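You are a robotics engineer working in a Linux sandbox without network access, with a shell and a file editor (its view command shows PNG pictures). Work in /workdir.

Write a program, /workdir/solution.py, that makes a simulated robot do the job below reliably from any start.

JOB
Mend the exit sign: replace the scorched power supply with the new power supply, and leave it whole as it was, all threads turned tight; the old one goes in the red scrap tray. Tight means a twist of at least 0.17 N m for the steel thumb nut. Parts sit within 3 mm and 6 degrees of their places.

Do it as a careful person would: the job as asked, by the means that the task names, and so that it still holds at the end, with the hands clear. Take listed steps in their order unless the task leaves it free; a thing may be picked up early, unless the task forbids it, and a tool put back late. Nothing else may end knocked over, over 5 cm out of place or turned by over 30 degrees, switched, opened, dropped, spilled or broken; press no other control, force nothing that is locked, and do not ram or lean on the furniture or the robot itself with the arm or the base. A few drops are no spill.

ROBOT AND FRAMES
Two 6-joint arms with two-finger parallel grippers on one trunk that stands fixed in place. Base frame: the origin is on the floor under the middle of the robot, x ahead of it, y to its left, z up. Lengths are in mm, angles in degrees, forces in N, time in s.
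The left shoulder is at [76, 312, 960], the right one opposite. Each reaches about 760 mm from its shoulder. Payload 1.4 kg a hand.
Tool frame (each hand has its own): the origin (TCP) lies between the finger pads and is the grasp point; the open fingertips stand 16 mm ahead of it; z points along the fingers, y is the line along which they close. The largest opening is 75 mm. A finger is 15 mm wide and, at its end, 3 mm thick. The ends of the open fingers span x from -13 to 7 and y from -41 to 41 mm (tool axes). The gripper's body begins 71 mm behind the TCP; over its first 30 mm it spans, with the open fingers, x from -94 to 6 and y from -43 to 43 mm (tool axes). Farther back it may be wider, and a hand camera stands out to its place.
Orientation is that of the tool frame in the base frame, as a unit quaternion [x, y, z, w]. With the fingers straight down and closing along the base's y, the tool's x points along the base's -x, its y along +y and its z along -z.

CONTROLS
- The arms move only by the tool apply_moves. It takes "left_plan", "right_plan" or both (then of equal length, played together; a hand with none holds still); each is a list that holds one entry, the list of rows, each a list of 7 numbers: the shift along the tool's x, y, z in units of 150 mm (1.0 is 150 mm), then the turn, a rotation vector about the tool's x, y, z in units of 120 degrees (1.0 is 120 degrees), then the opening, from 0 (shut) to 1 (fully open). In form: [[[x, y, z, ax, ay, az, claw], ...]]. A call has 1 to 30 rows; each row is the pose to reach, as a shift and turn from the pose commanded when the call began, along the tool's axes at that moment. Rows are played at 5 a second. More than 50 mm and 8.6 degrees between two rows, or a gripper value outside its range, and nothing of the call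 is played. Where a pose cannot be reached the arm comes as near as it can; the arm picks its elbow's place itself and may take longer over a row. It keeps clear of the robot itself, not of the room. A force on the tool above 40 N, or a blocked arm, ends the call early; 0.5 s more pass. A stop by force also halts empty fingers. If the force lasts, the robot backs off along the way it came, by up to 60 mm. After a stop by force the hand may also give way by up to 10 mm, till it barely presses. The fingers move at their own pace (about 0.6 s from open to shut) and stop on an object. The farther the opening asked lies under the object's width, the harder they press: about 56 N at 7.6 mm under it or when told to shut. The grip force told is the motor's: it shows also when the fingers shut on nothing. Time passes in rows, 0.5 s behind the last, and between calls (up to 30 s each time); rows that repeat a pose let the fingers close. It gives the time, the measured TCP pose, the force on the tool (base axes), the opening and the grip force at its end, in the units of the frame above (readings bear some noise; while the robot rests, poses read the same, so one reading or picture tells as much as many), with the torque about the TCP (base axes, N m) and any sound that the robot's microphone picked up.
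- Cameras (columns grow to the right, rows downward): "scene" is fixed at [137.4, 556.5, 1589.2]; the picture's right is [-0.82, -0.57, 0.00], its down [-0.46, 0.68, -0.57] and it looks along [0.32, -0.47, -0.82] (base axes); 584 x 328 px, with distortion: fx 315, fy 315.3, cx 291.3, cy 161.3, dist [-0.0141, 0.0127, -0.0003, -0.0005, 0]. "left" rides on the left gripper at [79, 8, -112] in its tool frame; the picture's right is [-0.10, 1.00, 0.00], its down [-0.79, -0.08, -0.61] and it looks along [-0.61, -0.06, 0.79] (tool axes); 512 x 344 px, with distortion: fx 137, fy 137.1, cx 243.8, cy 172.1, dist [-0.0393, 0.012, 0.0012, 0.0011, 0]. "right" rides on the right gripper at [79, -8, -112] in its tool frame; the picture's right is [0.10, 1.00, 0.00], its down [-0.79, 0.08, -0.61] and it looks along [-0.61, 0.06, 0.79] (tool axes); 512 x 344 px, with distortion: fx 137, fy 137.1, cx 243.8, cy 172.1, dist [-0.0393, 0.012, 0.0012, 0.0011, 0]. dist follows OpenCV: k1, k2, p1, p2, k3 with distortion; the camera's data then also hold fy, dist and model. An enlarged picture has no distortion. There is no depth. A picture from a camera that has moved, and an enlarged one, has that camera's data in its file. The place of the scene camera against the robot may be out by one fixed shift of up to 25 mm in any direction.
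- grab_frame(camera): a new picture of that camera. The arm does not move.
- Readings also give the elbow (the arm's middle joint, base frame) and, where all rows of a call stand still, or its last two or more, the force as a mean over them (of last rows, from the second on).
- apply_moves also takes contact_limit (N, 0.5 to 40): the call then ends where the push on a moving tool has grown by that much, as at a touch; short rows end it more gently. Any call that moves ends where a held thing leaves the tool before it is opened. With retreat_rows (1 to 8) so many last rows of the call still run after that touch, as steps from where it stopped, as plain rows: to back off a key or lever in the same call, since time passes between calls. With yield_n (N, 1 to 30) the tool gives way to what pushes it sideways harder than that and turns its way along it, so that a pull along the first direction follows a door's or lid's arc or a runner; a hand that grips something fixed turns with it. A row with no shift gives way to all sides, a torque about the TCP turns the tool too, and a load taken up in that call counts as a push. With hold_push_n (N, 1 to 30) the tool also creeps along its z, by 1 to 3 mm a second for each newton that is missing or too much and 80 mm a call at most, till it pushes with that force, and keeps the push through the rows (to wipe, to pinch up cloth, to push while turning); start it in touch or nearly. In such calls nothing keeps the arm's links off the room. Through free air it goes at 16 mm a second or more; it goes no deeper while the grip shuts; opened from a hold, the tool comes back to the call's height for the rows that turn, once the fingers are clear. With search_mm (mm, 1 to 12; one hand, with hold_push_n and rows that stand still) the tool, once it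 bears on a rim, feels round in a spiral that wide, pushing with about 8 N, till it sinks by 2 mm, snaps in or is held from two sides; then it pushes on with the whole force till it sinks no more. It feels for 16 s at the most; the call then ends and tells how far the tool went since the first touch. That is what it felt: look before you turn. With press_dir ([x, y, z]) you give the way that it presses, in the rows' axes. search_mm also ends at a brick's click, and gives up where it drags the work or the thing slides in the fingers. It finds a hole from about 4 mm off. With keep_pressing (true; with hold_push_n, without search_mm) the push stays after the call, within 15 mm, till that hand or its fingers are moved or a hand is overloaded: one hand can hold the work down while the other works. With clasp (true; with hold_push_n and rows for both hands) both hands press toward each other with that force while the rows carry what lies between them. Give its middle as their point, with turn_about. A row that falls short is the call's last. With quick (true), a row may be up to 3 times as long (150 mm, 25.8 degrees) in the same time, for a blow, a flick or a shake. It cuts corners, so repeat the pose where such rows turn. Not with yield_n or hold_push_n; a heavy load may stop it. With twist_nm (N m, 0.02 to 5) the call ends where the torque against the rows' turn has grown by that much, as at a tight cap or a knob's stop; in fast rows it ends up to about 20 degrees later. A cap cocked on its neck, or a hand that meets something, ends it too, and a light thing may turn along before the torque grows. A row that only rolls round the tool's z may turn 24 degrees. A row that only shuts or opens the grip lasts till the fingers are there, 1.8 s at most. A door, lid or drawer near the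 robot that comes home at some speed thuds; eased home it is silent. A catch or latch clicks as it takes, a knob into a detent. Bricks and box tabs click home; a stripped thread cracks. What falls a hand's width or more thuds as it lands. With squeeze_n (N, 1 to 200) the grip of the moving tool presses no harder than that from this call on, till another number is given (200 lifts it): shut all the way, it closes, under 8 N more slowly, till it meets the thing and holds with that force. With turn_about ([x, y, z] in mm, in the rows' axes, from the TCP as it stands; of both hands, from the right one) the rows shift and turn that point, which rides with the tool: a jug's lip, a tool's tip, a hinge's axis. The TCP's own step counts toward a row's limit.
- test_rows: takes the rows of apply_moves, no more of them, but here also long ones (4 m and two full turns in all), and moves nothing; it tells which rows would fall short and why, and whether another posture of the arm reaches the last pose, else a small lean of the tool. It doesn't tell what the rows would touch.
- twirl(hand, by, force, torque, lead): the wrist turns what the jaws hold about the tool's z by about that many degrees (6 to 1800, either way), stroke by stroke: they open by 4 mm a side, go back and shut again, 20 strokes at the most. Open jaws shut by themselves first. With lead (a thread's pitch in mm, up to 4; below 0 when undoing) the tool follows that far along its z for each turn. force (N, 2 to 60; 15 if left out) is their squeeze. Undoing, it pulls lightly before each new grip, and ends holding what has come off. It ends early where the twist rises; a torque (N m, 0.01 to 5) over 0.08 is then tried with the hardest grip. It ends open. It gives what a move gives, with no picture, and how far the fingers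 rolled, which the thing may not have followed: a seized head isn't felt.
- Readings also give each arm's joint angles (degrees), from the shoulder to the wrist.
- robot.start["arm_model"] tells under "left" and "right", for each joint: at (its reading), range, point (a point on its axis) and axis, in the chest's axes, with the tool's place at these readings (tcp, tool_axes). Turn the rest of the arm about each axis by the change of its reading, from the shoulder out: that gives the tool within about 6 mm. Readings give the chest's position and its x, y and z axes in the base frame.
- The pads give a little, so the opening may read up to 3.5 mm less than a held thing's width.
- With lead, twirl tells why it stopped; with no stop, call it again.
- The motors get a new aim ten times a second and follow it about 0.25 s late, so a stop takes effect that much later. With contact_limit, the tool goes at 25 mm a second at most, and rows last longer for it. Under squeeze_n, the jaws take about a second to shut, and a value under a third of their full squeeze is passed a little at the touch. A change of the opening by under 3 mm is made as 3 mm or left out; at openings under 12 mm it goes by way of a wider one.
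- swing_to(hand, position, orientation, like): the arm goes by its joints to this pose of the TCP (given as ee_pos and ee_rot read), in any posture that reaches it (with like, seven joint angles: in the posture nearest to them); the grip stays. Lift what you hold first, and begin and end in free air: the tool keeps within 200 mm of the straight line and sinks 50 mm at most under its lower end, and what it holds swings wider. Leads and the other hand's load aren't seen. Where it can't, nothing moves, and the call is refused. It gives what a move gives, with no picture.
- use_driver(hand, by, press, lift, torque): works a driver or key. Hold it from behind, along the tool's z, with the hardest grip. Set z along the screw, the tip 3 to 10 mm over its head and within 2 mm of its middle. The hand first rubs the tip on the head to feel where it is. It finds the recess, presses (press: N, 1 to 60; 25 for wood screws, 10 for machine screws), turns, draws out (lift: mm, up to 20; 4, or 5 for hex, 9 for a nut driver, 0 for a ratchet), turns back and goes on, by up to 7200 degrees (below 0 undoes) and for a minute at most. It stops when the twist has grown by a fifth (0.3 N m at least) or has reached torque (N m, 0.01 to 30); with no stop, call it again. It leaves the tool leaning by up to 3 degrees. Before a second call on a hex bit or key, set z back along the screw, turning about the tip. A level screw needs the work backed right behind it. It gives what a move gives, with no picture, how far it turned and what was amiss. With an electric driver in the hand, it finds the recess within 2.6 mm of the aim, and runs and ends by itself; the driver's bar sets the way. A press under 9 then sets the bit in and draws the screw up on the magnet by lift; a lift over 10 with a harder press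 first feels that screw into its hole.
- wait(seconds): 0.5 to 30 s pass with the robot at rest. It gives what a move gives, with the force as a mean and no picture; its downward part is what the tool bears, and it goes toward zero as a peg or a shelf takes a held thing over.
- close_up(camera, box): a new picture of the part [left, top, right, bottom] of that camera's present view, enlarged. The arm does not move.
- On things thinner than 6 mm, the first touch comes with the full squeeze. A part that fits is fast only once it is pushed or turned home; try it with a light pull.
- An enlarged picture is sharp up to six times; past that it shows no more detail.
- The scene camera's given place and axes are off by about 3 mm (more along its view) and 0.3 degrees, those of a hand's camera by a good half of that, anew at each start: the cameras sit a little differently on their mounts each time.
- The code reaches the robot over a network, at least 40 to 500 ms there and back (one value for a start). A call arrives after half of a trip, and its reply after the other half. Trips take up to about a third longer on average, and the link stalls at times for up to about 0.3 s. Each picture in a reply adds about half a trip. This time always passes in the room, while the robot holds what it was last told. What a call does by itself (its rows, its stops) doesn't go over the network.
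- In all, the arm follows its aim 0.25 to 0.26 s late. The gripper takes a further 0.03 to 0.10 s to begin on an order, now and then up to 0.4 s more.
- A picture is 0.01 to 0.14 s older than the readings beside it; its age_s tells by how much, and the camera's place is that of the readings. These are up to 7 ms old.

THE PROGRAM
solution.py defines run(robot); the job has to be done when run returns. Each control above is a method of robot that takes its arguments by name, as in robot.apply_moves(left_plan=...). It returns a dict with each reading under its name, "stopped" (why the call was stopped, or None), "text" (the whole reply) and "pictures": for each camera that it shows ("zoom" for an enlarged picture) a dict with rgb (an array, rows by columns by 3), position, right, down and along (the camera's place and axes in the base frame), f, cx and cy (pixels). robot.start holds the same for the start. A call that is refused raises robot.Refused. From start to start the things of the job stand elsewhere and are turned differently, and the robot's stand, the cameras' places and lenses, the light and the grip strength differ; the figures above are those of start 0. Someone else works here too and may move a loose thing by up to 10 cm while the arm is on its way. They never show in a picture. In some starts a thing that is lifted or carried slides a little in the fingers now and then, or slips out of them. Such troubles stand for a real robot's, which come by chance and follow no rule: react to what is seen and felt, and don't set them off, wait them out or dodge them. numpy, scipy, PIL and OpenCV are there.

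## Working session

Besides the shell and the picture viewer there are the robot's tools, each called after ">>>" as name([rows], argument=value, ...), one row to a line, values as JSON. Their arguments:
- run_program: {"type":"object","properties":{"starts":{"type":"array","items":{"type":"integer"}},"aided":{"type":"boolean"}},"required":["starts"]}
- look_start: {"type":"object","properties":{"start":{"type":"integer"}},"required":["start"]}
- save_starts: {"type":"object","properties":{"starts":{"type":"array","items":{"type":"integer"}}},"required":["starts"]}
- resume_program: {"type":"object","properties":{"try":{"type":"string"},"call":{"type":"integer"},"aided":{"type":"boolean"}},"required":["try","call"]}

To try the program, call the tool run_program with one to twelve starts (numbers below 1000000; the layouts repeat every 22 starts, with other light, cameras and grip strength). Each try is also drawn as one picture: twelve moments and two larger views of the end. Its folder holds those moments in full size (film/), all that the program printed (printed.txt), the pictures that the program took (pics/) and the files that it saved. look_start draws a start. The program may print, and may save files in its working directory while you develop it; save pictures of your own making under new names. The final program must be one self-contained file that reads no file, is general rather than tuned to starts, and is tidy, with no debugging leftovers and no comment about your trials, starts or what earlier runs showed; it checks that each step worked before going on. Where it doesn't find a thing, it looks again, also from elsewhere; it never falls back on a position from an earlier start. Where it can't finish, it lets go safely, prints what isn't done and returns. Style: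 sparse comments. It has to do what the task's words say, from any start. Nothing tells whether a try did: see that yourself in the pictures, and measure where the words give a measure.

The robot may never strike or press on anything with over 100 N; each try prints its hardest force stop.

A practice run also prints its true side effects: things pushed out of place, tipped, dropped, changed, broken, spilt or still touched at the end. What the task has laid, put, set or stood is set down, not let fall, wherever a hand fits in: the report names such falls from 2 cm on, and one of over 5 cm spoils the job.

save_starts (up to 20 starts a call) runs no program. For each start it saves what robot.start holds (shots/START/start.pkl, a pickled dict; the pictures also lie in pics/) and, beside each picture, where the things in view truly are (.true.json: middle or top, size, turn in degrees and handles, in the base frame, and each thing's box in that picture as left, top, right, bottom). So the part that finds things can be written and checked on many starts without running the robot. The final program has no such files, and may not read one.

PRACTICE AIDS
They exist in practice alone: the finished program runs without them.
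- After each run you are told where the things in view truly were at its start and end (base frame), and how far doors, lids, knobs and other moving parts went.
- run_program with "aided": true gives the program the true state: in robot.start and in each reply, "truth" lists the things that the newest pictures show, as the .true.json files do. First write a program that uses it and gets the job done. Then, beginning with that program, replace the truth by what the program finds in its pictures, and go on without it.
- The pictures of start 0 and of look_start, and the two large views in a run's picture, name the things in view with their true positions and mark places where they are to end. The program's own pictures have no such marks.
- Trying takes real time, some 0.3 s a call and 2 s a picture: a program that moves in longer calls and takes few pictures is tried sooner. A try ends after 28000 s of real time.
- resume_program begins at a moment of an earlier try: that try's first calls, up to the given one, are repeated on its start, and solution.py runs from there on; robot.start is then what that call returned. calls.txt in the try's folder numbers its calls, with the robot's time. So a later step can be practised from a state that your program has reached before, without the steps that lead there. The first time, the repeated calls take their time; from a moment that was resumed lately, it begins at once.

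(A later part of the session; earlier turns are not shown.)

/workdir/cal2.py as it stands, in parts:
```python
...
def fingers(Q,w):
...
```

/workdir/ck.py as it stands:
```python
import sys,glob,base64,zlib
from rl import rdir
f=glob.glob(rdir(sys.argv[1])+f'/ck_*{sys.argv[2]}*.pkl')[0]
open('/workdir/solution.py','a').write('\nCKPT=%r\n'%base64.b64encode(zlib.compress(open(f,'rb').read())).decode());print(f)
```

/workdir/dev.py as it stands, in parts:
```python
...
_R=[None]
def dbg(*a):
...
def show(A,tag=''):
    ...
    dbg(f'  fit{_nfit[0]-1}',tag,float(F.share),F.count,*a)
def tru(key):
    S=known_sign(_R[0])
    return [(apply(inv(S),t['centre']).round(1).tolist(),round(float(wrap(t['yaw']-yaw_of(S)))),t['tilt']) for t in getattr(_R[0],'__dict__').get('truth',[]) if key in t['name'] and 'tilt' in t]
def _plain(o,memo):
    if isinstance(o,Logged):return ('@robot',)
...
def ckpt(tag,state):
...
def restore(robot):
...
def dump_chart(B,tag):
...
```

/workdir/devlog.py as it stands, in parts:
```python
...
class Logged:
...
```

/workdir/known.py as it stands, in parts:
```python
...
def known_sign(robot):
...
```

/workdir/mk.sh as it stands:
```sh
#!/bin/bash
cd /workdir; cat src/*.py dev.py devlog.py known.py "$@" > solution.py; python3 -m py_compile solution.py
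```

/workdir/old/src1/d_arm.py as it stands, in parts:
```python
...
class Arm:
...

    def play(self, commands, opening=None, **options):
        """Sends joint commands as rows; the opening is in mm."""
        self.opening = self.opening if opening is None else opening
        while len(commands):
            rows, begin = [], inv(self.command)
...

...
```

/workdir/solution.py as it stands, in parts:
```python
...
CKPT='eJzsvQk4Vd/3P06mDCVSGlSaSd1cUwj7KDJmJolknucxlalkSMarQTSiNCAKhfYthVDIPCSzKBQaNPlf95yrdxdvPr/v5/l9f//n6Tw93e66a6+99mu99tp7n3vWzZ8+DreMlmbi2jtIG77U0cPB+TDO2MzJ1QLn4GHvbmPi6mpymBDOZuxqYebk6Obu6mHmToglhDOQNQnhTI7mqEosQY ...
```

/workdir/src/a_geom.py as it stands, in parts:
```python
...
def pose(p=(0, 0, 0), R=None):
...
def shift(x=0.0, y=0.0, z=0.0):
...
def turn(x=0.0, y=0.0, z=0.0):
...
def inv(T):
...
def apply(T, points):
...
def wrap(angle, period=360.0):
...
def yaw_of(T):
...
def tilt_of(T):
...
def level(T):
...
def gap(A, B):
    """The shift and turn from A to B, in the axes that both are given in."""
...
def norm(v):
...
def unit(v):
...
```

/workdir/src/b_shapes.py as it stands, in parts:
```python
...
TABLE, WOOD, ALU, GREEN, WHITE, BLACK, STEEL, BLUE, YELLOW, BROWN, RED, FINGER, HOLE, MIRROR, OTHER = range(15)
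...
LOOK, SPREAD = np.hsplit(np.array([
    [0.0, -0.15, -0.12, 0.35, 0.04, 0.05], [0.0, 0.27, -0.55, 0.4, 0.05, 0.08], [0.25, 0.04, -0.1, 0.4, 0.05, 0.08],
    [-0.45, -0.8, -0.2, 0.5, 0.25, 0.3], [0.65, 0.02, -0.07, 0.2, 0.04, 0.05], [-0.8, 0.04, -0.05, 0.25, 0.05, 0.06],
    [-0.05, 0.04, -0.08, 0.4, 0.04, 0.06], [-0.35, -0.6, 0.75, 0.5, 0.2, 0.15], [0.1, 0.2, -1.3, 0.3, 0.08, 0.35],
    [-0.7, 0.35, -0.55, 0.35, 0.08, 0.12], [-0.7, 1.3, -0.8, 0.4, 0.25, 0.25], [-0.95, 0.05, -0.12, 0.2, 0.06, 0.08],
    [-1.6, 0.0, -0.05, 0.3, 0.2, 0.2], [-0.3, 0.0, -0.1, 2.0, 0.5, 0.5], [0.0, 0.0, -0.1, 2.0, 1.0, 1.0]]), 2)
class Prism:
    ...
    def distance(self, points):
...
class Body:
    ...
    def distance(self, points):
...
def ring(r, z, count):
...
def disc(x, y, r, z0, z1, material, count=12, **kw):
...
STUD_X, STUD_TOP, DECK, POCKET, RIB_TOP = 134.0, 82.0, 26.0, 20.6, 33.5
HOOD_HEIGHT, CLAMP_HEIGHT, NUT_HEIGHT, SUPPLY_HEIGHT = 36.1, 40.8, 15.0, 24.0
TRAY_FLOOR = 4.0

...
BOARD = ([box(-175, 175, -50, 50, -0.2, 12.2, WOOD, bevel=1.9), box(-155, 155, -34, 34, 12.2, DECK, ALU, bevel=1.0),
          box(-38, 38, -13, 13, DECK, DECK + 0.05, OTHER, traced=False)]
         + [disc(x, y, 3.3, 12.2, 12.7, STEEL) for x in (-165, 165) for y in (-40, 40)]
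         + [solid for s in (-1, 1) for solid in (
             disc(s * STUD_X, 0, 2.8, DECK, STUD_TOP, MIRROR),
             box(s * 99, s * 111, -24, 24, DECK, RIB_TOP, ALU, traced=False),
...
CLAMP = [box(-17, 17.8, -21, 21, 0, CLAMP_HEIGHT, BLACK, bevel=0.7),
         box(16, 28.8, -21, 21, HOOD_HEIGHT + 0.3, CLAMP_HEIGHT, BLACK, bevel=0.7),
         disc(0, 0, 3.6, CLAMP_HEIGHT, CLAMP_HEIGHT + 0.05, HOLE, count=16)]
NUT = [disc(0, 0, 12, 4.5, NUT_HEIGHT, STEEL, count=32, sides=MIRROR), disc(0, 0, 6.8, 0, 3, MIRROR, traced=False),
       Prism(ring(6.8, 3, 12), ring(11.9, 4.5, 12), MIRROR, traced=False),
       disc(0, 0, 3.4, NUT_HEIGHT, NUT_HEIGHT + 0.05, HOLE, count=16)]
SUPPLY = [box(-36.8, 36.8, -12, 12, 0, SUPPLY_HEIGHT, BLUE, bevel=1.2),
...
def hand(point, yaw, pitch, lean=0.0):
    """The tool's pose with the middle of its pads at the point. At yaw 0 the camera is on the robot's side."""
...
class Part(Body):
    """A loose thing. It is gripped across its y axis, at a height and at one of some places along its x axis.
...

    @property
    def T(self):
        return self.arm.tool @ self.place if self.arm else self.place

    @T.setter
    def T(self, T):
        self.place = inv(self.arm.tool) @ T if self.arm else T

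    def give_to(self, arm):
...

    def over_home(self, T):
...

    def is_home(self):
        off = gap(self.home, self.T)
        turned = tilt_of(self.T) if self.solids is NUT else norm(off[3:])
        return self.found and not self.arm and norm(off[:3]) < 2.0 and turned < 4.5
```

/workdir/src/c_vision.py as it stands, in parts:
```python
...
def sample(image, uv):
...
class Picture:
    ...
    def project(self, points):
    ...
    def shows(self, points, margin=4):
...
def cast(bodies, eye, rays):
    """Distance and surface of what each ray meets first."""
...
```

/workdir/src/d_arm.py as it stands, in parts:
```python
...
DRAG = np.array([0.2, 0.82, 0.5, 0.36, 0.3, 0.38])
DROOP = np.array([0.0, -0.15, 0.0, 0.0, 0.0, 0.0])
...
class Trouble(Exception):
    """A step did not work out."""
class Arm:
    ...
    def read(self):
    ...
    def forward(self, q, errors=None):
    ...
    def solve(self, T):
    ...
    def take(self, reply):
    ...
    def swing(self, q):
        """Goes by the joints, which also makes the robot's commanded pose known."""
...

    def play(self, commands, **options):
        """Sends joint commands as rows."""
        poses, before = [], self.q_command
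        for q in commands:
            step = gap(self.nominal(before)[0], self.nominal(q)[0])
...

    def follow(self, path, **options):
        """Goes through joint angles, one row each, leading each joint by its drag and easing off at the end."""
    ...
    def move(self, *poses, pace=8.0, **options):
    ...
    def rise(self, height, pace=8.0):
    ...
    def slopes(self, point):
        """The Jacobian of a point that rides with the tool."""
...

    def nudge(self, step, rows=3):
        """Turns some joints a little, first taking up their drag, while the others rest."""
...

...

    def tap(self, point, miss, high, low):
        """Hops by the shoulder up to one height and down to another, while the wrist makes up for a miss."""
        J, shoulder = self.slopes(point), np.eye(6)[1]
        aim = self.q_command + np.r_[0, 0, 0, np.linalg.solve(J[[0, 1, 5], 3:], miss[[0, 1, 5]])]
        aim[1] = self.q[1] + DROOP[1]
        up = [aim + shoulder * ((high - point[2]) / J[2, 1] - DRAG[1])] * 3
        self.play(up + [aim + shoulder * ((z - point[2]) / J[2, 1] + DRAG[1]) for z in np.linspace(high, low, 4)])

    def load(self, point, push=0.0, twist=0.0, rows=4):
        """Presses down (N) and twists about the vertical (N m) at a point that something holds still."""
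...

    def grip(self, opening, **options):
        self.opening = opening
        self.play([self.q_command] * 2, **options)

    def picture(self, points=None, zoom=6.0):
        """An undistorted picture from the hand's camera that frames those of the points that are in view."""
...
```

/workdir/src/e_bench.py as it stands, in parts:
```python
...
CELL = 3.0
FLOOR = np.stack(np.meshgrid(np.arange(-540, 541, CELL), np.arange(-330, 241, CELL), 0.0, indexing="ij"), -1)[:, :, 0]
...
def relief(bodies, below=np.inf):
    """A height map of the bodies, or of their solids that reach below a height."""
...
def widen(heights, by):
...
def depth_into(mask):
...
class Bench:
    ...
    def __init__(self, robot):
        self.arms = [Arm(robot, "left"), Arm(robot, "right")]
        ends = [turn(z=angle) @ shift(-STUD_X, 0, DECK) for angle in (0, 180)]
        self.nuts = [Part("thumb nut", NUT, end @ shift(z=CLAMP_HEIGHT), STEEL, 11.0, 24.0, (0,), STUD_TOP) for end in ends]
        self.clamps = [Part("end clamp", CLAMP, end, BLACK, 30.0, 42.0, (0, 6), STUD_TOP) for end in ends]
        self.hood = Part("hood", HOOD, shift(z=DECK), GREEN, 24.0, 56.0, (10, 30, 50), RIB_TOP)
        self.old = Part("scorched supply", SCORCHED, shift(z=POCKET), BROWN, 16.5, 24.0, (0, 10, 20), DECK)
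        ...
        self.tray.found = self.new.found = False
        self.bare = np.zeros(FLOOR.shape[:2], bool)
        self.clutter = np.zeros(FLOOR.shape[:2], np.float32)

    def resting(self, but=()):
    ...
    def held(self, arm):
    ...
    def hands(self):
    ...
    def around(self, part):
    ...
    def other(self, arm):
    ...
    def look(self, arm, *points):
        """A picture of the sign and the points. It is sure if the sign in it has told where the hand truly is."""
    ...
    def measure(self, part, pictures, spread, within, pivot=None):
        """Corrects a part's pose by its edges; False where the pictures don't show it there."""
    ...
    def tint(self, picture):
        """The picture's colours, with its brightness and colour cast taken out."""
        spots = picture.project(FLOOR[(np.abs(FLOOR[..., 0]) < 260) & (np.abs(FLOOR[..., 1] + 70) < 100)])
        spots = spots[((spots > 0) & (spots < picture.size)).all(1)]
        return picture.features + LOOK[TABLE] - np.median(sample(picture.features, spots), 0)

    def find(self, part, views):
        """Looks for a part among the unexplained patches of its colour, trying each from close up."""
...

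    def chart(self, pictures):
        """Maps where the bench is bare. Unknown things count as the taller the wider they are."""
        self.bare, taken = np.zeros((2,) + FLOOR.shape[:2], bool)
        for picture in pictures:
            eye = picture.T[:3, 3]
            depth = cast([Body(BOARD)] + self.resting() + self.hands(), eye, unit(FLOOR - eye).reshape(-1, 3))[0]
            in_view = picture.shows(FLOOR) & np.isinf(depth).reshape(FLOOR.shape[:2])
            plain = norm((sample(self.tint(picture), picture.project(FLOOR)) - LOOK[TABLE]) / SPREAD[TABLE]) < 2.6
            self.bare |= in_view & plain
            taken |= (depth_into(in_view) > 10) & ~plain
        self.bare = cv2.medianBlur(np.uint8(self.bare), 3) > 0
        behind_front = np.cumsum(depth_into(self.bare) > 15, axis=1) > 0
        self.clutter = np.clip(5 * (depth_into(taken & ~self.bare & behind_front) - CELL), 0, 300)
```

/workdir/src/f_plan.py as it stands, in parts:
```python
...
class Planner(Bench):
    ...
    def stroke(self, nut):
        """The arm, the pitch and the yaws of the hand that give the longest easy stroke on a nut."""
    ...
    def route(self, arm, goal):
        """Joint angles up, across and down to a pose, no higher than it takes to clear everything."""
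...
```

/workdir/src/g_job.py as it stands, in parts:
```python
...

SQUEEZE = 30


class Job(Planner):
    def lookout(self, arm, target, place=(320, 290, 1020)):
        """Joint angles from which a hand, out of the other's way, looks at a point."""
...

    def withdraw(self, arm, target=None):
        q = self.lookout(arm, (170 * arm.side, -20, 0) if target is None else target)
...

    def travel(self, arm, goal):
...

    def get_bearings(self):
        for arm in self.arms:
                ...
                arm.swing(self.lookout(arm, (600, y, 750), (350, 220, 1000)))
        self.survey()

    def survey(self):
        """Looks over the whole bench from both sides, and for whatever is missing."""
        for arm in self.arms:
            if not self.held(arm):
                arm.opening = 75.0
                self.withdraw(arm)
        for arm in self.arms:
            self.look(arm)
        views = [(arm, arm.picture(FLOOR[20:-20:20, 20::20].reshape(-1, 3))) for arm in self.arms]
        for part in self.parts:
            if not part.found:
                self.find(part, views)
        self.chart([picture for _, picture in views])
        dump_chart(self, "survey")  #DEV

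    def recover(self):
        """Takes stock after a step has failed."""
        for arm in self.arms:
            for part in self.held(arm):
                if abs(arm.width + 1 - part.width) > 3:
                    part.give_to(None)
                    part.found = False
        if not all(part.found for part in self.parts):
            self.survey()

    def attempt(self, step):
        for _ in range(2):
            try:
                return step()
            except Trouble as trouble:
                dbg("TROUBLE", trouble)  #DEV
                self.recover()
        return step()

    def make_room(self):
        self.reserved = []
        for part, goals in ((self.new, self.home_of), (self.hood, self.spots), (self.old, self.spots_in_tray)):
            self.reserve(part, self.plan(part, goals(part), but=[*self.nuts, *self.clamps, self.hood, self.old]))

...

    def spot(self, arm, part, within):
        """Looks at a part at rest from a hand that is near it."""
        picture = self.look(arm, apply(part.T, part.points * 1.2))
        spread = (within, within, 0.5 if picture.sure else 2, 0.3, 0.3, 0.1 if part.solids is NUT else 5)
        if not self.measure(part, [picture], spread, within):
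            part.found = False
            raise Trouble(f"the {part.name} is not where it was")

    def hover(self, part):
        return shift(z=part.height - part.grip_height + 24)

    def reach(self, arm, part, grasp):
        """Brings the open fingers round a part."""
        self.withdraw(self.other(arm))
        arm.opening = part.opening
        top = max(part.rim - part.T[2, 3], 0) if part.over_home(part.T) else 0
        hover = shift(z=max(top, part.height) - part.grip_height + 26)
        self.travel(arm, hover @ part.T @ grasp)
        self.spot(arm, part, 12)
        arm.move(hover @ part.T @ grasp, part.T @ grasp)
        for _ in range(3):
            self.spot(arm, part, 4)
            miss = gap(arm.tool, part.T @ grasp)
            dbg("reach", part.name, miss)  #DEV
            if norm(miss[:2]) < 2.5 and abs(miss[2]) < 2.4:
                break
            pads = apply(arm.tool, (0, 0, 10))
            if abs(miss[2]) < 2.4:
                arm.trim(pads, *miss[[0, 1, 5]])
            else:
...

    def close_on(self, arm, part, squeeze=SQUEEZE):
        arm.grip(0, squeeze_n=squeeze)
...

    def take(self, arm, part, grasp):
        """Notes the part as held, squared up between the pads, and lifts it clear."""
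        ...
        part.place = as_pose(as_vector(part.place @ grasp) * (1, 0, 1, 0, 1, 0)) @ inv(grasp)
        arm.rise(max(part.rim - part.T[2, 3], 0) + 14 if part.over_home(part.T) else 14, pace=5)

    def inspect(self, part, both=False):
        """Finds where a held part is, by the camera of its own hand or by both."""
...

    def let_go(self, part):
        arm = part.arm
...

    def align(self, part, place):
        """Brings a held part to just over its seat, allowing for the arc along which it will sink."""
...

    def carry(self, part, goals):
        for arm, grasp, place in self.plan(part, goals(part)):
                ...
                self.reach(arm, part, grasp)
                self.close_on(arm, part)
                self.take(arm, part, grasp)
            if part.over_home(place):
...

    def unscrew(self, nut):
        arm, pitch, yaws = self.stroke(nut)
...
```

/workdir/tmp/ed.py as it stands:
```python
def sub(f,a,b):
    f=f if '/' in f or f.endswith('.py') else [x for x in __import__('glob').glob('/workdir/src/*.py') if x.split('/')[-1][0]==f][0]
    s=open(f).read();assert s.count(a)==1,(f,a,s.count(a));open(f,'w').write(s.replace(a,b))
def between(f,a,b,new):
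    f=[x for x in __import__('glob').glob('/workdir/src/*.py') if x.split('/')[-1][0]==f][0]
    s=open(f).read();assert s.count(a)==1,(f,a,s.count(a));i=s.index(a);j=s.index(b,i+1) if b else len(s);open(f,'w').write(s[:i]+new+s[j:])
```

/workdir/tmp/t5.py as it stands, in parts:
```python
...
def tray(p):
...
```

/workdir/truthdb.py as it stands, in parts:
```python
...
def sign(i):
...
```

View /workdir/tmp/m1.png

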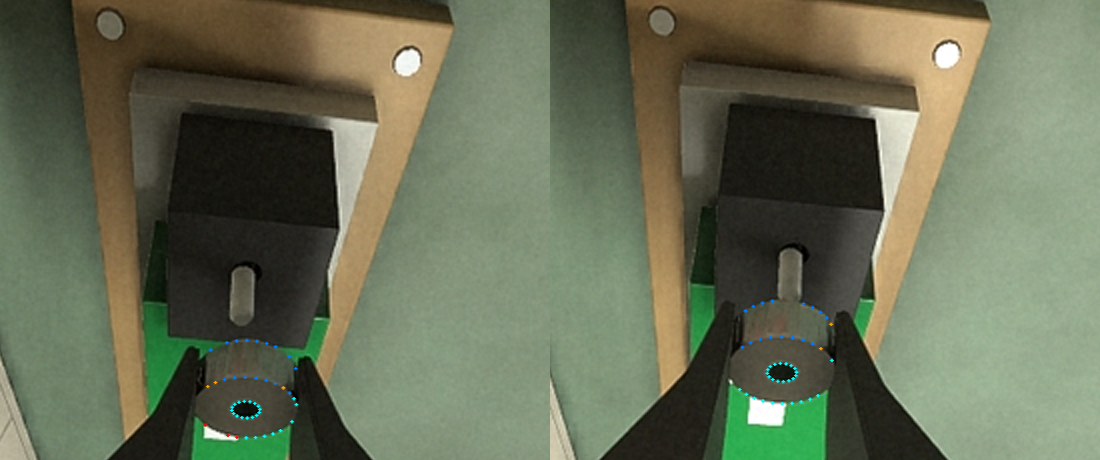

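```bash
cd /workdir && cp -r src old/src_0104a && cat > tmp/e.py <<'E'
exec(open('/workdir/tmp/ed.py').read())
sub('b','disc(0, 0, 12, 4.5,','disc(0, 0, 11.55, 4.5,');sub('b','ring(11.9, 4.5, 12)','ring(11.5, 4.5, 12)');sub('b','disc(0, 0, 3.4, NUT','disc(0, 0, 3.2, NUT')
between('d','    def nudge(','    def tap(','')
between('d','    def tap(','    def load(','''    def tap(self, point, miss, high, low):
        """Hops by the shoulder up to one height and down to another, while the wrist makes up for a miss."""
        J, shoulder = self.slopes(point), np.eye(6)[1]
        aim = self.q_command + np.r_[0, 0, 0, np.linalg.solve(J[[0, 1, 5], 3:], miss[[0, 1, 5]])]
        aim[1] = self.q[1] + DROOP[1]
        up = [aim + shoulder * ((high - point[2]) / J[2, 1] - DRAG[1])] * 3
        self.play(up + [aim + shoulder * ((z - point[2]) / J[2, 1] + DRAG[1]) for z in np.linspace(high, low, 5)])

''')
sub('d','''        poses, before = [], self.q_command
''','''        before = self.q_command
        poses = [] if opening is None else [before]
        self.opening = self.opening if opening is None else opening
''')
sub('d','''def play(self, commands, **options):
        """Sends joint commands as rows."""''','''def play(self, commands, opening=None, **options):
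        """Sets the fingers, then sends joint commands as rows."""''')
between('d','    def grip(','    def picture(','''    def grip(self, opening, **options):
        self.play([], opening, **options)

''')
sub('d','''    @property
    def tool(self):''','''    @property
    def twist(self):
        return self.reply[self.name + "_wrist_torque"][2]

    @property
    def tool(self):''')
between('g','    def spot(','    def close_on(','''    def spot(self, arm, part, within):
        """Looks at a part at rest from a hand that is near it."""
        picture = self.look(arm, apply(part.T, part.points * 1.2))
        spread = (within, within, 0.5 if picture.sure else 2, 0.3, 0.3, 0.1 if part.solids is NUT else 5)
        if part.solids is NUT and part.over_home(part.T) and picture.sure:
            part.T, spread = shift(z=part.T[2, 3] - part.home[2, 3]) @ part.home, (0.25, 0.5, 5, 0.3, 0.3, 0.1)
        if not self.measure(part, [picture], spread, within):
            part.found = False
            raise Trouble(f"the {part.name} is not where it was")

    def reach(self, arm, part, grasp):
        """Brings the open fingers round a part."""
        self.withdraw(self.other(arm))
        arm.opening = part.opening
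        top = max(part.rim - part.T[2, 3], 0) if part.over_home(part.T) else 0
        hover = shift(z=max(top, part.height) - part.grip_height + 26)
        self.travel(arm, hover @ part.T @ grasp)
        self.spot(arm, part, 12)
        arm.move(hover @ part.T @ grasp, part.T @ grasp)
        for _ in range(6):
            self.spot(arm, part, 4)
            miss = gap(arm.tool, part.T @ grasp)
            dbg("reach", part.name, miss)  #DEV
            if norm(miss[:2]) < 3 and abs(miss[2]) < 2.5:
                return
            arm.move(part.T @ grasp)
        raise Trouble(f"the fingers do not get round the {part.name}")

''')
between('g','    def inspect(','    def let_go(','''    def inspect(self, part):
        """Finds where a held part sits between the fingers."""
        arm = part.arm
        picture = self.look(arm, apply(part.T, part.points * 1.2))
        spread = np.array([2, 0.5, 3, 0.7, 4, 0.7])
        if not any(self.measure(part, [picture], k * spread, 5 * k, arm.tool @ shift(z=10)) for k in (1, 3)):
            raise Trouble(f"the {part.name} is not to be seen in the hand")

''')
between('g','    def align(','    def carry(','''    def feel_in(self, part, place):
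        """Taps a part on its seat till it sinks. Where it rests on the rim, that height tells just where it is."""
        arm = part.arm
        for _ in range(25):
            point, miss = part.T[:3, 3], gap(part.T, place)
            arc = arm.slopes(point)[:3, 1]
            miss[:2] += (point[2] - part.rim) * arc[:2] / arc[2]
            arm.tap(point, 0.7 * miss, part.rim + 3, part.rim - 10)
            picture = self.look(arm, apply(part.T, part.points * 1.2))
            sunk = part.rim - part.T[2, 3]
            if sunk > min(0.45 * (part.rim - place[2, 3]), 4.5):
                dbg("sunk", sunk, gap(part.T, place))  #DEV
                return
            if sunk > -4:
                ray = apply(part.T, (0, 0, part.height)) - picture.T[:3, 3]
                part.T = pose(ray * sunk / ray[2]) @ part.T
            self.measure(part, [picture], (2, 2, 0.1, 1.5, 1.5, 0.5), 4)
            dbg("tap", sunk, gap(part.T, place), tru(part))  #DEV
        raise Trouble(f"the {part.name} does not go into its seat")

    def seat(self, part, place):
        arm = part.arm
        self.withdraw(self.other(arm))
        self.travel(arm, shift(z=part.rim + 12 - place[2, 3]) @ place @ inv(part.place))
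        self.inspect(part)
        arm.move(shift(z=part.rim + 5 - place[2, 3]) @ place @ inv(part.place))
        self.feel_in(part, place)
        arm.move(shift(z=(THREAD if part.solids is NUT else 0) - 3) @ place @ inv(part.place), pace=4)
        show(arm, f"down {gap(place, part.T)}")  #DEV
        if part is self.new:
            for push in (10, 18, 26, 32):
                arm.load(part.T[:3, 3], push)
                show(arm, f"push {push} {gap(place, part.T)}")  #DEV
                if arm.reply.get("heard"):
                    break
            arm.load(part.T[:3, 3], 0)
        self.let_go(part)
        self.spot(arm, part, 3)
        dbg("seated", gap(part.home, part.T), tru(part))  #DEV

''')
between('g','    def unscrew(',None,'''    def strokes(self, nut, way, squeeze):
        """Turns a nut up (way 1) or down (way -1). Gives the arm after each stroke, still holding the nut."""
        arm, pitch, yaws = self.stroke(nut)
        yaws = yaws[::way]

        def tools(yaws, press=0):
            return [hand(apply(nut.T, (0, 0, nut.grip_height - press)), yaw, pitch) for yaw in yaws]

        outer = np.abs(yaws - 90 * np.sign(nut.home[0, 3])).argmin()
        self.reach(arm, nut, inv(nut.T) @ tools(yaws)[outer])
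        arm.move(*tools(yaws[outer::-1]))
        for _ in range(int(4000 / np.ptp(yaws))):
            arm.move(*tools(yaws, 2 * (way < 0)), opening=0, squeeze_n=squeeze)
            if abs(arm.width + 1 - nut.width) > 3:
                raise Trouble("the fingers have lost the thumb nut")
            nut.T = shift(z=np.clip(nut.T[2, 3] - nut.home[2, 3] + way * np.ptp(yaws) / 360, 0, THREAD)) @ nut.home
            dbg("stroke", arm.width, arm.twist, gap(tools(yaws)[-1], arm.tool), tru(nut))  #DEV
            yield arm
            arm.move(*tools(yaws[::-1]), opening=nut.width + 12)
        raise Trouble("the thumb nut turns without end")

    def unscrew(self, nut):
        for arm in self.strokes(nut, 1, SQUEEZE):
            if nut.T[2, 3] - nut.home[2, 3] > THREAD - 0.8:
                before = arm.tool
                arm.rise(9)
                if arm.tool[2, 3] - before[2, 3] > 5.5:
                    grasp = inv(nut.T) @ before
                    nut.T = arm.tool @ inv(grasp)
                    return self.take(arm, nut, grasp)
                arm.move(before)
''')
sub('b','TRAY_FLOOR = 4.0','TRAY_FLOOR, THREAD = 4.0, 6.0')
sub('dev.py','''def tru(key):
    S=known_sign(_R[0])
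    return [''','''def tru(key):
    S=known_sign(_R[0])
    if not isinstance(key,str):return sorted(tru(key.name.split()[-1]),key=lambda t:norm(t[0]-key.T[:3,3]))[:1]
    return [''')
E
python3 tmp/e.py; cat > ex7.py <<'E'
def run(robot):
    robot=Logged(robot);J=restore(robot)
    nut=[p for p in J.parts if p.arm][0]
    J.carry(nut,J.home_of);ckpt('nutin',J)
    extra=0
    for arm in J.strokes(nut,-1,12):
        extra+=nut.T[2,3]-nut.home[2,3]<0.01
        if extra>2:break
    ckpt('nutdown',J)
    p=apply(nut.T,(0,0,11))
    arm.grip(36);arm.move(pose(p)@turn(z=50)@pose(-p)@arm.tool);arm.grip(0,squeeze_n=200)
    y0=yaw_of(arm.tool)
    for tw in (0,.1,.15,.2,.25,.3,.35,.4,.5,0,.5,.6,.7,.8,.9,1,1.2,1.4,1.6,0):
        arm.load(p,twist=-tw);dbg('load',tw,arm.twist,wrap(yaw_of(arm.tool)-y0),arm.q_command-arm.q,arm.reply[arm.name+'_grasp_force'],tru(nut),tru(J.clamps[1]))
E
./mk.sh ex7.py; python3 ck.py 19 over4
```

```text
/workdir/runs/019_start3/ck_493_over4.pkl
```

>>> resume_program(try="019_start3", call=493, aided=true)

```text
start 3: the program ran to its end; ended at 1330 s after 77 calls; force stops 0; side effects: exit nut is still touched; picture: runs/025_start3/film.png
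truly, at the start (base frame, mm): green sign hood middle [484.0, 106.0, 790.0], turned -83.0 degrees; black end clamp middle [470.0, 233.0, 793.0], turned -83.0 degrees; black end clamp middle [499.0, -21.0, 793.0], turned 97.0 degrees; new power supply middle [465.0, 407.0, 758.0], turned 77.0 degrees; steel thumb nut middle [469.0, 239.0, 821.0], turned -83.0 degrees; steel thumb nut middle [500.0, -27.0, 821.0], turned -83.0 degrees; scrap tray top [601.0, -185.0, 750.0], turned -77.0 degrees; blue plug lead middle [315.0, 522.0, 749.0]; blue barrel plug middle [405.0, 499.0, 753.0], turned -83.0 degrees; red plug lead middle [302.0, 636.0, 749.0]; blue barrel plug middle [397.0, 565.0, 753.0], turned -83.0 degrees; red barrel plug middle [392.0, 613.0, 753.0], turned -83.0 degrees; red barrel plug middle [384.0, 679.0, 753.0], turned -83.0 degrees; red scrap tray middle [601.0, -185.0, 761.0], turned -77.0 degrees
truly, at the end (base frame, mm): green sign hood middle [485.0, 106.0, 790.0], turned -83.0 degrees; black end clamp middle [469.0, 233.0, 793.0], turned -83.0 degrees; black end clamp middle [499.0, -22.0, 793.0], turned 97.0 degrees; steel thumb nut middle [450.0, 321.0, 754.0], turned 170.0 degrees; steel thumb nut middle [500.0, -27.0, 821.0], turned -116.0 degrees; scorched power supply middle [586.0, -189.0, 762.0], turned -92.0 degrees; scrap tray top [601.0, -185.0, 750.0], turned -77.0 degrees; red scrap tray middle [601.0, -185.0, 761.0], turned -77.0 degrees; exit sign leaflet middle [633.0, 208.0, 895.0], turned -84.0 degrees; red barrel plug middle [392.0, 613.0, 753.0], turned -83.0 degrees; red plug lead middle [302.0, 636.0, 749.0]
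```

```bash
cd /workdir; grep -v " look 0.[789]" runs/025*/dbg.txt | sed 's/  */ /g' | cut -c1-200
```

```text
[493] plan thumb nut 0.0 2 [('right', array([-5., 0., 18.]), 21, array([134., -0.]), 180, 90)]
[496] fit1 thumb nut 0.97 41 [ 0.07 -0.01 0.42 0.05 1.98 -0.01]
[499] fit3 thumb nut 0.98 42 [-0.93 0.09 -0. 0.02 0.27 -0. ]
[499] tap -0.45 [ -0.87 -1.04 -15.2 0.52 0.06 0.27] [([136.0, 1.3, 91.0], -20, 1)]
[501] fit5 thumb nut 0.98 43 [ 0.01 -0.02 0. -0.03 0.15 -0. ]
[501] tap -0.04 [ -1.08 -0.56 -15.2 0.55 -0.16 0.28] [([136.0, 1.3, 91.0], -21, 1)]
[503] fit7 thumb nut 0.94 40 [-0.15 -0.01 0. -0.02 0.18 -0. ]
[503] tap -0.07 [ -0.81 0.35 -15.2 0.73 -0.36 0.14] [([135.9, 0.3, 91.0], -20, 1)]
[505] sunk 7.91 [ 0.91 0.32 -7.29 0.94 -0.48 -0.08]
[506] down [-1.12 0.43 5.73 0.28 0.65 -0.15] t 1078.2 p [138.97 0.33 90.93] q [ 31.4 56.7 51.6 61.1 74.3 -63.4] lag [ 0.28 -0.33 -0.16 0.22 0.77 0.23] F [4.8, 2.7, 0.9] T [-0.01, 0.23, 0.04] w 22.6 29
[509] fit10 thumb nut 0.75 43 [ 0.01 0.2 0.2 -0.02 0.04 -0. ]
[509] seated [ 0.01 0.2 5.92 -0.02 0.04 -0. ] [([133.9, 0.5, 81.0], -21, 0)]
[509] CKPT nutin
[509] stroke -166.93 right 20 [-49 98]
[511] fit12 thumb nut 0.77 42 [ 0.02 0.24 -0.27 -0.03 0.03 -0. ]
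[513] fit14 thumb nut 0.83 49 [ 0.02 0.2 0.24 -0.03 0.05 -0. ]
[513] reach thumb nut [-1.11 0.79 -0.27 0.36 0.18 0.24]
[515] stroke 22.7 0.07 [-0.37 0.86 1.89 0.63 0.05 0.36] [([133.9, 0.5, 80.0], -162, 0)]
[517] stroke 22.7 0.06 [ 0.34 2.15 1.68 0.7 -0.18 0.2 ] [([133.9, 0.5, 80.0], 62, 0)]
[519] stroke 22.7 0.07 [-1.16 0.09 1.19 0.42 0.29 0.5 ] [([133.9, 0.5, 80.0], -71, 0)]
[521] stroke 22.9 0.06 [-1.18 0.16 -0.94 0.27 0.38 0.57] [([133.9, 0.5, 79.0], 154, 0)]
[523] stroke 22.7 0.06 [0.26 1.27 1.64 0.52 0.02 0.02] [([133.9, 0.5, 79.0], 18, 0)]
[525] stroke 22.7 0.11 [-0.3 0.92 1.74 0.64 0.25 0.5 ] [([133.9, 0.5, 78.0], -116, 0)]
[527] stroke 22.7 0.06 [ 1.08 1.92 1.22 0.63 -0.11 0.27] [([133.9, 0.5, 78.0], 108, 0)]
[529] stroke 22.7 0.06 [ 0.66 1.81 1.38 0.77 -0.06 -0.03] [([133.9, 0.5, 78.0], -28, 0)]
[531] stroke 23.7 0.07 [-0.23 1.26 1.15 0.63 0.13 0.24] [([133.9, 0.5, 77.0], -173, 0)]
[533] stroke 24.2 0.03 [-0.26 0.94 1.73 0.34 0.38 0.52] [([133.9, 0.5, 77.0], 40, 0)]
[535] stroke 23.4 0.06 [-0.66 0.41 0.43 0.42 0.23 0.36] [([133.9, 0.5, 76.0], -111, 0)]
[537] stroke 22.7 0.0 [-1.43 -0.35 -0.71 0.09 0.4 0.32] [([133.9, 0.5, 76.0], 108, 0)]
[539] stroke 22.7 0.01 [0.96 2.15 1.24 0.61 0.01 0.3 ] [([133.9, 0.5, 76.0], -27, 0)]
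[541] stroke 22.7 0.06 [0.14 1.48 1.76 0.56 0.07 0.57] [([133.9, 0.5, 75.0], -161, 0)]
[543] stroke 22.7 0.05 [0.83 1.87 1.23 0.85 0.04 0.23] [([133.9, 0.5, 75.0], 63, 0)]
[545] stroke 24.2 0.2 [-1.67 -0.72 1.22 0.16 0.15 1.44] [([133.9, 0.5, 75.0], -11, 0)]
[547] stroke 24.0 0.12 [ 0.18 1.41 1.28 0.65 -0.21 0.82] [([133.9, 0.5, 75.0], -12, 0)]
[547] CKPT nutdown
[551] load 0 0.05 0.08 [-0.01 -0.16 -0.1 0.11 0.08 0.06] 60.0 [([133.9, 0.5, 75.0], -12, 0)] [([128.8, 0.1, 47.0], -180, 0)]
[552] load 0.1 0.12 0.01 [-0.14 -0.03 -0.31 0.28 0.18 0.85] 59.7 [([133.9, 0.5, 75.0], -13, 0)] [([128.8, 0.1, 47.0], -180, 0)]
[553] load 0.15 0.13 -0.04 [-0.18 -0.04 -0.16 0.16 0.39 1.17] 59.9 [([133.9, 0.5, 75.0], -13, 0)] [([128.8, 0.1, 47.0], -180, 0)]
[554] load 0.2 0.14 -0.19 [-0.22 -0.15 -0.01 0.02 0.76 1.35] 60.0 [([133.9, 0.5, 75.0], -13, 0)] [([128.8, 0.1, 47.0], -180, 0)]
[555] load 0.25 0.25 -0.4 [-0.33 -0.12 -0.01 -0.03 0.69 1.51] 59.8 [([133.9, 0.5, 75.0], -13, 0)] [([128.8, 0.1, 47.0], -180, 0)]
[556] load 0.3 0.2 -0.82 [-0.37 -0.15 -0. 0.01 0.77 1.61] 60.1 [([133.9, 0.5, 75.0], -14, 0)] [([128.8, 0.1, 47.0], -180, 0)]
[557] load 0.35 0.18 -0.94 [-0.45 -0.15 -0. 0.02 0.93 2.16] 60.4 [([133.9, 0.5, 75.0], -14, 0)] [([128.8, 0.1, 47.0], -180, 0)]
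[558] load 0.4 0.26 -1.34 [-0.57 -0.15 0.02 -0.06 0.82 2.1 ] 60.0 [([133.9, 0.5, 75.0], -14, 0)] [([128.8, 0.1, 47.0], -180, 0)]
[559] load 0.5 0.2 -2.2 [-0.61 0.05 -0.29 0.24 0.99 2.27] 59.9 [([133.9, 0.5, 75.0], -15, 0)] [([128.8, 0.1, 47.0], -180, 0)]
[560] load 0 0.05 -2.03 [-0.08 -0.15 -0.03 0.07 0.07 0.08] 60.0 [([133.9, 0.5, 75.0], -15, 0)] [([128.8, 0.1, 47.0], -180, 0)]
[561] load 0.5 0.27 -2.82 [-0.54 -0.05 -0.21 0.23 0.94 2.39] 60.1 [([133.9, 0.5, 75.0], -16, 0)] [([128.8, 0.1, 47.0], -180, 0)]
[562] load 0.6 0.29 -3.71 [-0.67 -0.15 0.01 -0.06 1.19 2.76] 60.3 [([133.9, 0.5, 75.0], -17, 0)] [([128.8, 0.1, 47.0], -180, 0)]
[563] load 0.7 0.36 -5.18 [-0.8 0.05 -0.4 0.33 1.19 2.74] 60.2 [([133.9, 0.5, 75.0], -18, 0)] [([128.8, 0.1, 47.0], -180, 0)]
[564] load 0.8 0.41 -6.74 [-0.93 0.07 -0.36 0.29 1.27 3.15] 59.6 [([133.9, 0.5, 75.0], -20, 0)] [([128.8, 0.1, 47.0], -180, 0)]
[565] load 0.9 0.46 -8.42 [-0.95 -0.14 0. -0.07 1.57 3.58] 60.0 [([133.9, 0.5, 75.0], -21, 0)] [([128.8, 0.1, 47.0], -180, 0)]
[566] load 1 0.44 -10.76 [-1.03 -0.14 -0. -0.14 1.65 3.47] 59.8 [([133.9, 0.5, 75.0], -23, 0)] [([128.8, 0.1, 47.0], -180, 0)]
[567] load 1.2 0.51 -13.88 [-1.26 -0.08 -0.04 -0.11 1.67 3.76] 59.4 [([133.9, 0.5, 75.0], -26, 0)] [([128.8, 0.1, 47.0], -180, 0)]
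[568] load 1.4 0.6 -17.45 [-1.43 -0.17 0. -0.3 2.01 4.35] 59.5 [([133.9, 0.5, 75.0], -29, 0)] [([128.8, 0.1, 47.0], -180, 0)]
[569] load 1.6 0.65 -21.72 [-1.62 0.05 -0.42 0.08 2.12 4.77] 60.4 [([133.9, 0.5, 75.0], -32, 0)] [([128.8, 0.1, 47.0], -180, 0)]
[570] load 0 0.07 -21.27 [-0.14 -0.12 -0.06 0.12 0.19 0.31] 59.9 [([133.9, 0.5, 75.0], -33, 0)] [([128.8, 0.1, 47.0], -180, 0)]
```

```bash
cd /workdir; cat > tmp/e.py <<'E'
exec(open('/workdir/tmp/ed.py').read())
sub('e','''        ends = [turn(z=angle) @ shift(-STUD_X, 0, DECK) for angle in (0, 180)]
        self.nuts = [Part("thumb nut", NUT, end @ shift(z=CLAMP_HEIGHT), STEEL, 11.0, 24.0, (0,), STUD_TOP) for end in ends]
        self.clamps = [Part("end clamp", CLAMP, end, BLACK, 30.0, 42.0, (0, 6), STUD_TOP) for end in ends]
''','''        ends = {"left": shift(-STUD_X, 0, DECK), "right": shift(STUD_X, 0, DECK) @ turn(z=180)}
        self.nuts = [Part(f"{side} thumb nut", NUT, end @ shift(z=CLAMP_HEIGHT), STEEL, 11.0, 24.0, (0,), STUD_TOP)
                     for side, end in ends.items()]
        self.clamps = [Part(f"{side} end clamp", CLAMP, end, BLACK, 30.0, 42.0, (0, 6), STUD_TOP) for side, end in ends.items()]
''')
sub('b','''    def is_home(self):
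        off = gap(self.home, self.T)
        turned = tilt_of(self.T) if self.solids is NUT else norm(off[3:])
        return self.found and not self.arm and norm(off[:3]) < 2.0 and turned < 4.5''','''    def is_home(self):
        """Whether it rests in its seat; a nut anywhere on its thread."""
        off = gap(self.home, self.T)
        if self.solids is NUT:
            off[2:] = max(off[2] - THREAD, 0), tilt_of(self.T), 0, 0
        return self.found and not self.arm and norm(off[:3]) < 2.4 and norm(off[3:]) < 4.5

    def fits(self, width):
        return abs(width + 1 - self.width) < 3''')
sub('e','''    def chart(self, pictures):
        """Maps where the bench is bare. Unknown things count as the taller the wider they are."""
        self.bare, taken = np.zeros((2,) + FLOOR.shape[:2], bool)
        for picture in pictures:
            eye = picture.T[:3, 3]
            depth = cast([Body(BOARD)] + self.resting() + self.hands(), eye, unit(FLOOR - eye).reshape(-1, 3))[0]
            in_view = picture.shows(FLOOR) & np.isinf(depth).reshape(FLOOR.shape[:2])
            plain = norm((sample(self.tint(picture), picture.project(FLOOR)) - LOOK[TABLE]) / SPREAD[TABLE]) < 2.6
            self.bare |= in_view & plain
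            taken |= (depth_into(in_view) > 10) & ~plain
        self.bare = cv2.medianBlur(np.uint8(self.bare), 3) > 0
        behind_front = np.cumsum(depth_into(self.bare) > 15, axis=1) > 0
        self.clutter = np.clip(5 * (depth_into(taken & ~self.bare & behind_front) - CELL), 0, 300)
''','''    def floor_in(self, picture):
        """The cells of the bench that a picture shows bare, and those that it shows taken by something unknown."""
        eye = picture.T[:3, 3]
        depth = cast([Body(BOARD)] + self.resting() + self.hands(), eye, unit(FLOOR - eye).reshape(-1, 3))[0]
        in_view = picture.shows(FLOOR) & np.isinf(depth).reshape(FLOOR.shape[:2])
        plain = norm((sample(self.tint(picture), picture.project(FLOOR)) - LOOK[TABLE]) / SPREAD[TABLE]) < 2.6
        return in_view & plain, (depth_into(in_view) > 10) & ~plain

    def chart(self, pictures):
        """Updates the map of the bench. Unknown things count as the taller the wider they are."""
        bare, taken = np.any([self.floor_in(picture) for picture in pictures], 0)
        self.taken = (self.taken | taken) & ~bare
        self.bare = cv2.medianBlur(np.uint8((self.bare | bare) & ~self.taken), 3) > 0
        behind_front = np.cumsum(depth_into(self.bare) > 15, axis=1) > 0
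        known = widen(relief(self.resting()), 6) > 0
        self.clutter = np.clip(5 * (depth_into(self.taken & ~self.bare & ~known & behind_front) - CELL), 0, 300)
''')
sub('e','''        self.bare = np.zeros(FLOOR.shape[:2], bool)
''','''        self.bare, self.taken = np.zeros((2,) + FLOOR.shape[:2], bool)
''')
sub('e','''        spots = picture.project(FLOOR[(np.abs(FLOOR[..., 0]) < 260) & (np.abs(FLOOR[..., 1] + 70) < 100)])
        spots = spots[((spots > 0) & (spots < picture.size)).all(1)]
        return picture.features + LOOK[TABLE] - np.median(sample(picture.features, spots), 0)
''','''        eye, spots = picture.T[:3, 3], FLOOR[30:-30:3, 52:-66:3].reshape(-1, 3)
        spots = spots[picture.shows(spots) & np.isinf(cast(self.around(None)[1:], eye, unit(spots - eye))[0])]
        if not len(spots):
            raise Trouble("the bench is not in view")
        return picture.features + LOOK[TABLE] - np.median(sample(picture.features, picture.project(spots)), 0)
''')
between('g','    def withdraw(','    def get_bearings','''    def withdraw(self, arm):
        q = self.lookout(arm, (170 * arm.side, -20, 0))
        if np.abs(q - arm.q).max() > 4:
            self.travel(arm, arm.forward(q)[0])

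    def travel(self, arm, goal):
        if not arm.in_step:
            arm.swing(arm.q)
        arm.correction = np.eye(4)
        arm.follow(self.route(arm, goal))
        if np.abs(arm.q_command - arm.q).max() > 3.5:
            arm.in_step = False
            raise Trouble(f"the {arm.name} hand has not got to its place")

''')
between('g','    def survey(','    def make_room','''    def survey(self):
        """Looks over the whole bench from both sides, and for whatever is missing."""
        free = [arm for arm in self.arms if not self.held(arm)]
        for arm in free:
            self.withdraw(arm)
        for arm in free:
            self.look(arm)
        views = [(arm, arm.picture(FLOOR[20:-20:20, 20::20].reshape(-1, 3))) for arm in free]
        for part in self.parts:
            if not part.found:
                self.find(part, views)
        self.chart([picture for _, picture in views])
        dump_chart(self, "survey")  #DEV

    def recover(self):
        """Takes stock after a step has failed: frees the hands that carry nothing and looks round."""
        for arm in self.arms:
            arm.take(arm.robot.wait(seconds=0.5))
            for part in self.held(arm):
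                if not part.fits(arm.width):
                    part.give_to(None)
                    part.found = False
            if not self.held(arm) and arm.opening == 0:
                arm.grip(min(arm.width + 12, 75))
        self.survey()

    def attempt(self, step, *arguments):
        for tries_left in range(5, -1, -1):
            try:
                if tries_left < 5 and self.bare.any():
                    self.recover()
                return step(*arguments)
            except Trouble as trouble:
                dbg("TROUBLE", trouble)  #DEV
                if not tries_left:
                    raise

''')
sub('g','''        self.survey()

    def survey(''','''        self.survey()
        self.make_room()

    def survey(''')
between('g','    def close_on(','    def take(','''    def check_hold(self, arm, part):
        if not part.fits(arm.width):
            raise Trouble(f"the {part.name} is not between the fingers")

''')
sub('g','''else 14, pace=5)
''','''else 14, pace=5)
        self.check_hold(arm, part)
''')
sub('g','''        arm = part.arm
        picture = self.look(arm, apply(part.T, part.points * 1.2))
        spread = np.array''','''        arm = part.arm
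        self.check_hold(arm, part)
        picture = self.look(arm, apply(part.T, part.points * 1.2))
        spread = np.array''')
sub('g','''            picture = self.look(arm, apply(part.T, part.points * 1.2))
            sunk =''','''            self.check_hold(arm, part)
            picture = self.look(arm, apply(part.T, part.points * 1.2))
            sunk =''')
between('g','    def let_go(','    def feel_in(','''    def let_go(self, arm, part):
        part.give_to(None)
        top = max(part.T[2, 3] + part.height, part.rim * part.over_home(part.T))
        arm.move(shift(z=top + 32 - arm.tool[2, 3]) @ arm.tool, opening=part.opening)

    def set_down(self, part, place):
        arm = part.arm
        self.travel(arm, shift(z=38) @ place @ inv(part.place))
        self.inspect(part)
        if place[2, 3] > 1:
            before = self.tray.T
            self.spot(arm, self.tray, 12)
            place = level(self.tray.T) @ inv(level(before)) @ place
        else:
            taken = self.floor_in(arm.picture(apply(place, part.points), zoom=2))[1]
            dbg("spot taken", (taken & (widen(relief([Body(part.solids, place)]), 9) > 0)).sum())  #DEV
            if (taken & (widen(relief([Body(part.solids, place)]), 9) > 0)).sum() > 12:
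                self.reserved.append((None, Body(part.solids, place)))
                raise Trouble(f"the place for the {part.name} is not free")
        arm.move(*[shift(z=z) @ place @ inv(part.place) for z in (30, 8, 4, 2, 0, -2, -4)])
        show(arm, f"down {gap(place, part.T)}")  #DEV
        self.check_hold(arm, part)
        T = level(part.T)
        self.let_go(arm, part)
        part.T = shift(z=place[2, 3] - T[2, 3]) @ T
        self.spot(arm, part, 6)

''')
sub('g','''        self.let_go(part)
        self.spot(arm, part, 3)
''','''        self.let_go(arm, part)
        self.spot(arm, part, 4)
''')
sub('g','''                self.close_on(arm, part)
''','''                arm.grip(0, squeeze_n=SQUEEZE)
                self.check_hold(arm, part)
''')
sub('g','''            if abs(arm.width + 1 - nut.width) > 3:
                raise Trouble("the fingers have lost the thumb nut")
''','''            self.check_hold(arm, nut)
''')
sub('g','''        if part.solids is NUT and part.over_home(part.T) and picture.sure:
            part.T, spread = shift(z=part.T[2, 3] - part.home[2, 3]) @ part.home, (0.25, 0.5, 5, 0.3, 0.3, 0.1)
''','''        if part.over_home(part.T) and picture.sure:
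            spread = (1, 1, 3, 1, 1, 3)
            if part.solids is NUT:
                part.T, spread = shift(z=part.T[2, 3] - part.home[2, 3]) @ part.home, (0.25, 0.5, 5, 0.3, 0.3, 0.1)
''')
open('/workdir/src/g_job.py','a').write('''
    def tighten(self, arm, nut):
        """Takes a hard grip and twists till the nut resists enough; False if it just turns along."""
        point = apply(nut.T, (0, 0, nut.grip_height))
        arm.move(*[pose(point) @ turn(z=yaw) @ pose(-point) @ arm.tool for yaw in range(0, 36, 7)], opening=nut.width + 12)
        arm.grip(0, squeeze_n=200)
        self.check_hold(arm, nut)
        begin, twists = yaw_of(arm.tool), [0.0]
        while len(twists) < 12 and wrap(begin - yaw_of(arm.tool)) < 30 and min(twists[-2:]) < TIGHT:
            arm.load(point, twist=-0.7)
            twists.append(arm.twist)
        dbg("tighten", twists, wrap(begin - yaw_of(arm.tool)), tru(nut))  #DEV
        arm.load(point)
        return min(twists[-2:]) >= TIGHT

    def screw_down(self, nut):
        for arm in self.strokes(nut, -1, 20):
            if arm.twist > 0.16 and self.tighten(arm, nut):
                self.let_go(arm, nut)
                self.spot(arm, nut, 6)
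                dbg("screwed", gap(nut.home, nut.T))  #DEV
                if nut.T[2, 3] > nut.home[2, 3] + 2:
                    raise Trouble(f"the {nut.name} is stuck above its seat")
                return

    def take_off(self, part):
        if part.solids is NUT and part.is_home():
            self.unscrew(part)
        if part.arm or Body(BOARD[:1]).distance(apply(part.T, part.points) * (1, 1, 0) + (0, 0, 5)).min() < 3:
            self.carry(part, self.spots)

    def scrap(self, part):
        def in_tray():
            return not part.arm and (np.abs(apply(inv(self.tray.T) @ part.T, part.points)) < (75, 58, 32)).all()

        if not in_tray():
            self.carry(part, self.spots_in_tray)
        if not in_tray():
            raise Trouble(f"the {part.name} does not lie in the tray")

    def put_in(self, part):
        if not part.is_home():
            self.carry(part, self.home_of)
        if not part.is_home():
            raise Trouble(f"the {part.name} does not sit in its place")

    def finish(self):
        for arm in self.arms:
            self.withdraw(arm)
        pictures = [self.look(arm) for arm in self.arms]
        for part in (self.hood, *self.clamps):
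            if not (self.measure(part, pictures, (1, 1, 1, 1, 1, 3), 4) and part.is_home()):
                raise Trouble(f"the {part.name} does not sit in its place")
            dbg("final", part.name, gap(part.home, part.T))  #DEV

    def steps(self):
        return [("find the sign, the new supply and the tray", self.get_bearings),
                *[(f"take off the {part.name}", self.take_off, part) for part in (*self.nuts, *self.clamps[::-1], self.hood)],
                ("put the scorched supply in the tray", self.scrap, self.old),
                *[(f"put in the {part.name}", self.put_in, part) for part in (self.new, self.hood, *self.clamps)],
                *[(f"{verb} the {nut.name}", step, nut) for nut in self.nuts[::-1]
                  for verb, step in (("put on", self.put_in), ("tighten", self.screw_down))],
                ("clear the hands and check the sign", self.finish)]
''')
sub('g','SQUEEZE = 30\n','SQUEEZE = 30\n# The twist reading (N m) that leaves a nut well over 0.17 N m, the wrist\'s friction allowed for.\nTIGHT = 0.34\n')
E
python3 tmp/e.py; cat > ex6.py <<'E'
def run(robot):
    robot=Logged(robot);t=_tm.process_time()
    if 'CKPT' in globals():J=restore(robot)
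    else:J=Job(robot);J.step=0
    try:
        for name,*f in J.steps()[J.step:]:
            J.attempt(*f);J.step+=1;ckpt(f's{J.step}_',J);dbg('DONE',name,'cpu',_tm.process_time()-t,'time',max(a.reply['time'] for a in J.arms))
        print('done')
    except Trouble as e:print(name,e);dbg('FAILED',name,e)
E
./mk.sh ex6.py; cat > d.sh <<'E'
#!/bin/bash
for d in $(ls -d /workdir/runs/${1}*); do echo $d
grep -v "stroke 2[0-9]\.\| look 0.[789]\| look 1\|fit[0-9]* [a-z ]* \(0.[789]\|1.0\)\| reach \|CKPT\|spot taken 0\| down \[" $d/dbg.txt | sed 's/ t [0-9.]* p .* F / F /; s/  */ /g; s/array//g' | cut -c1-${2:-150}
done
E
```

```text
(no output)
```

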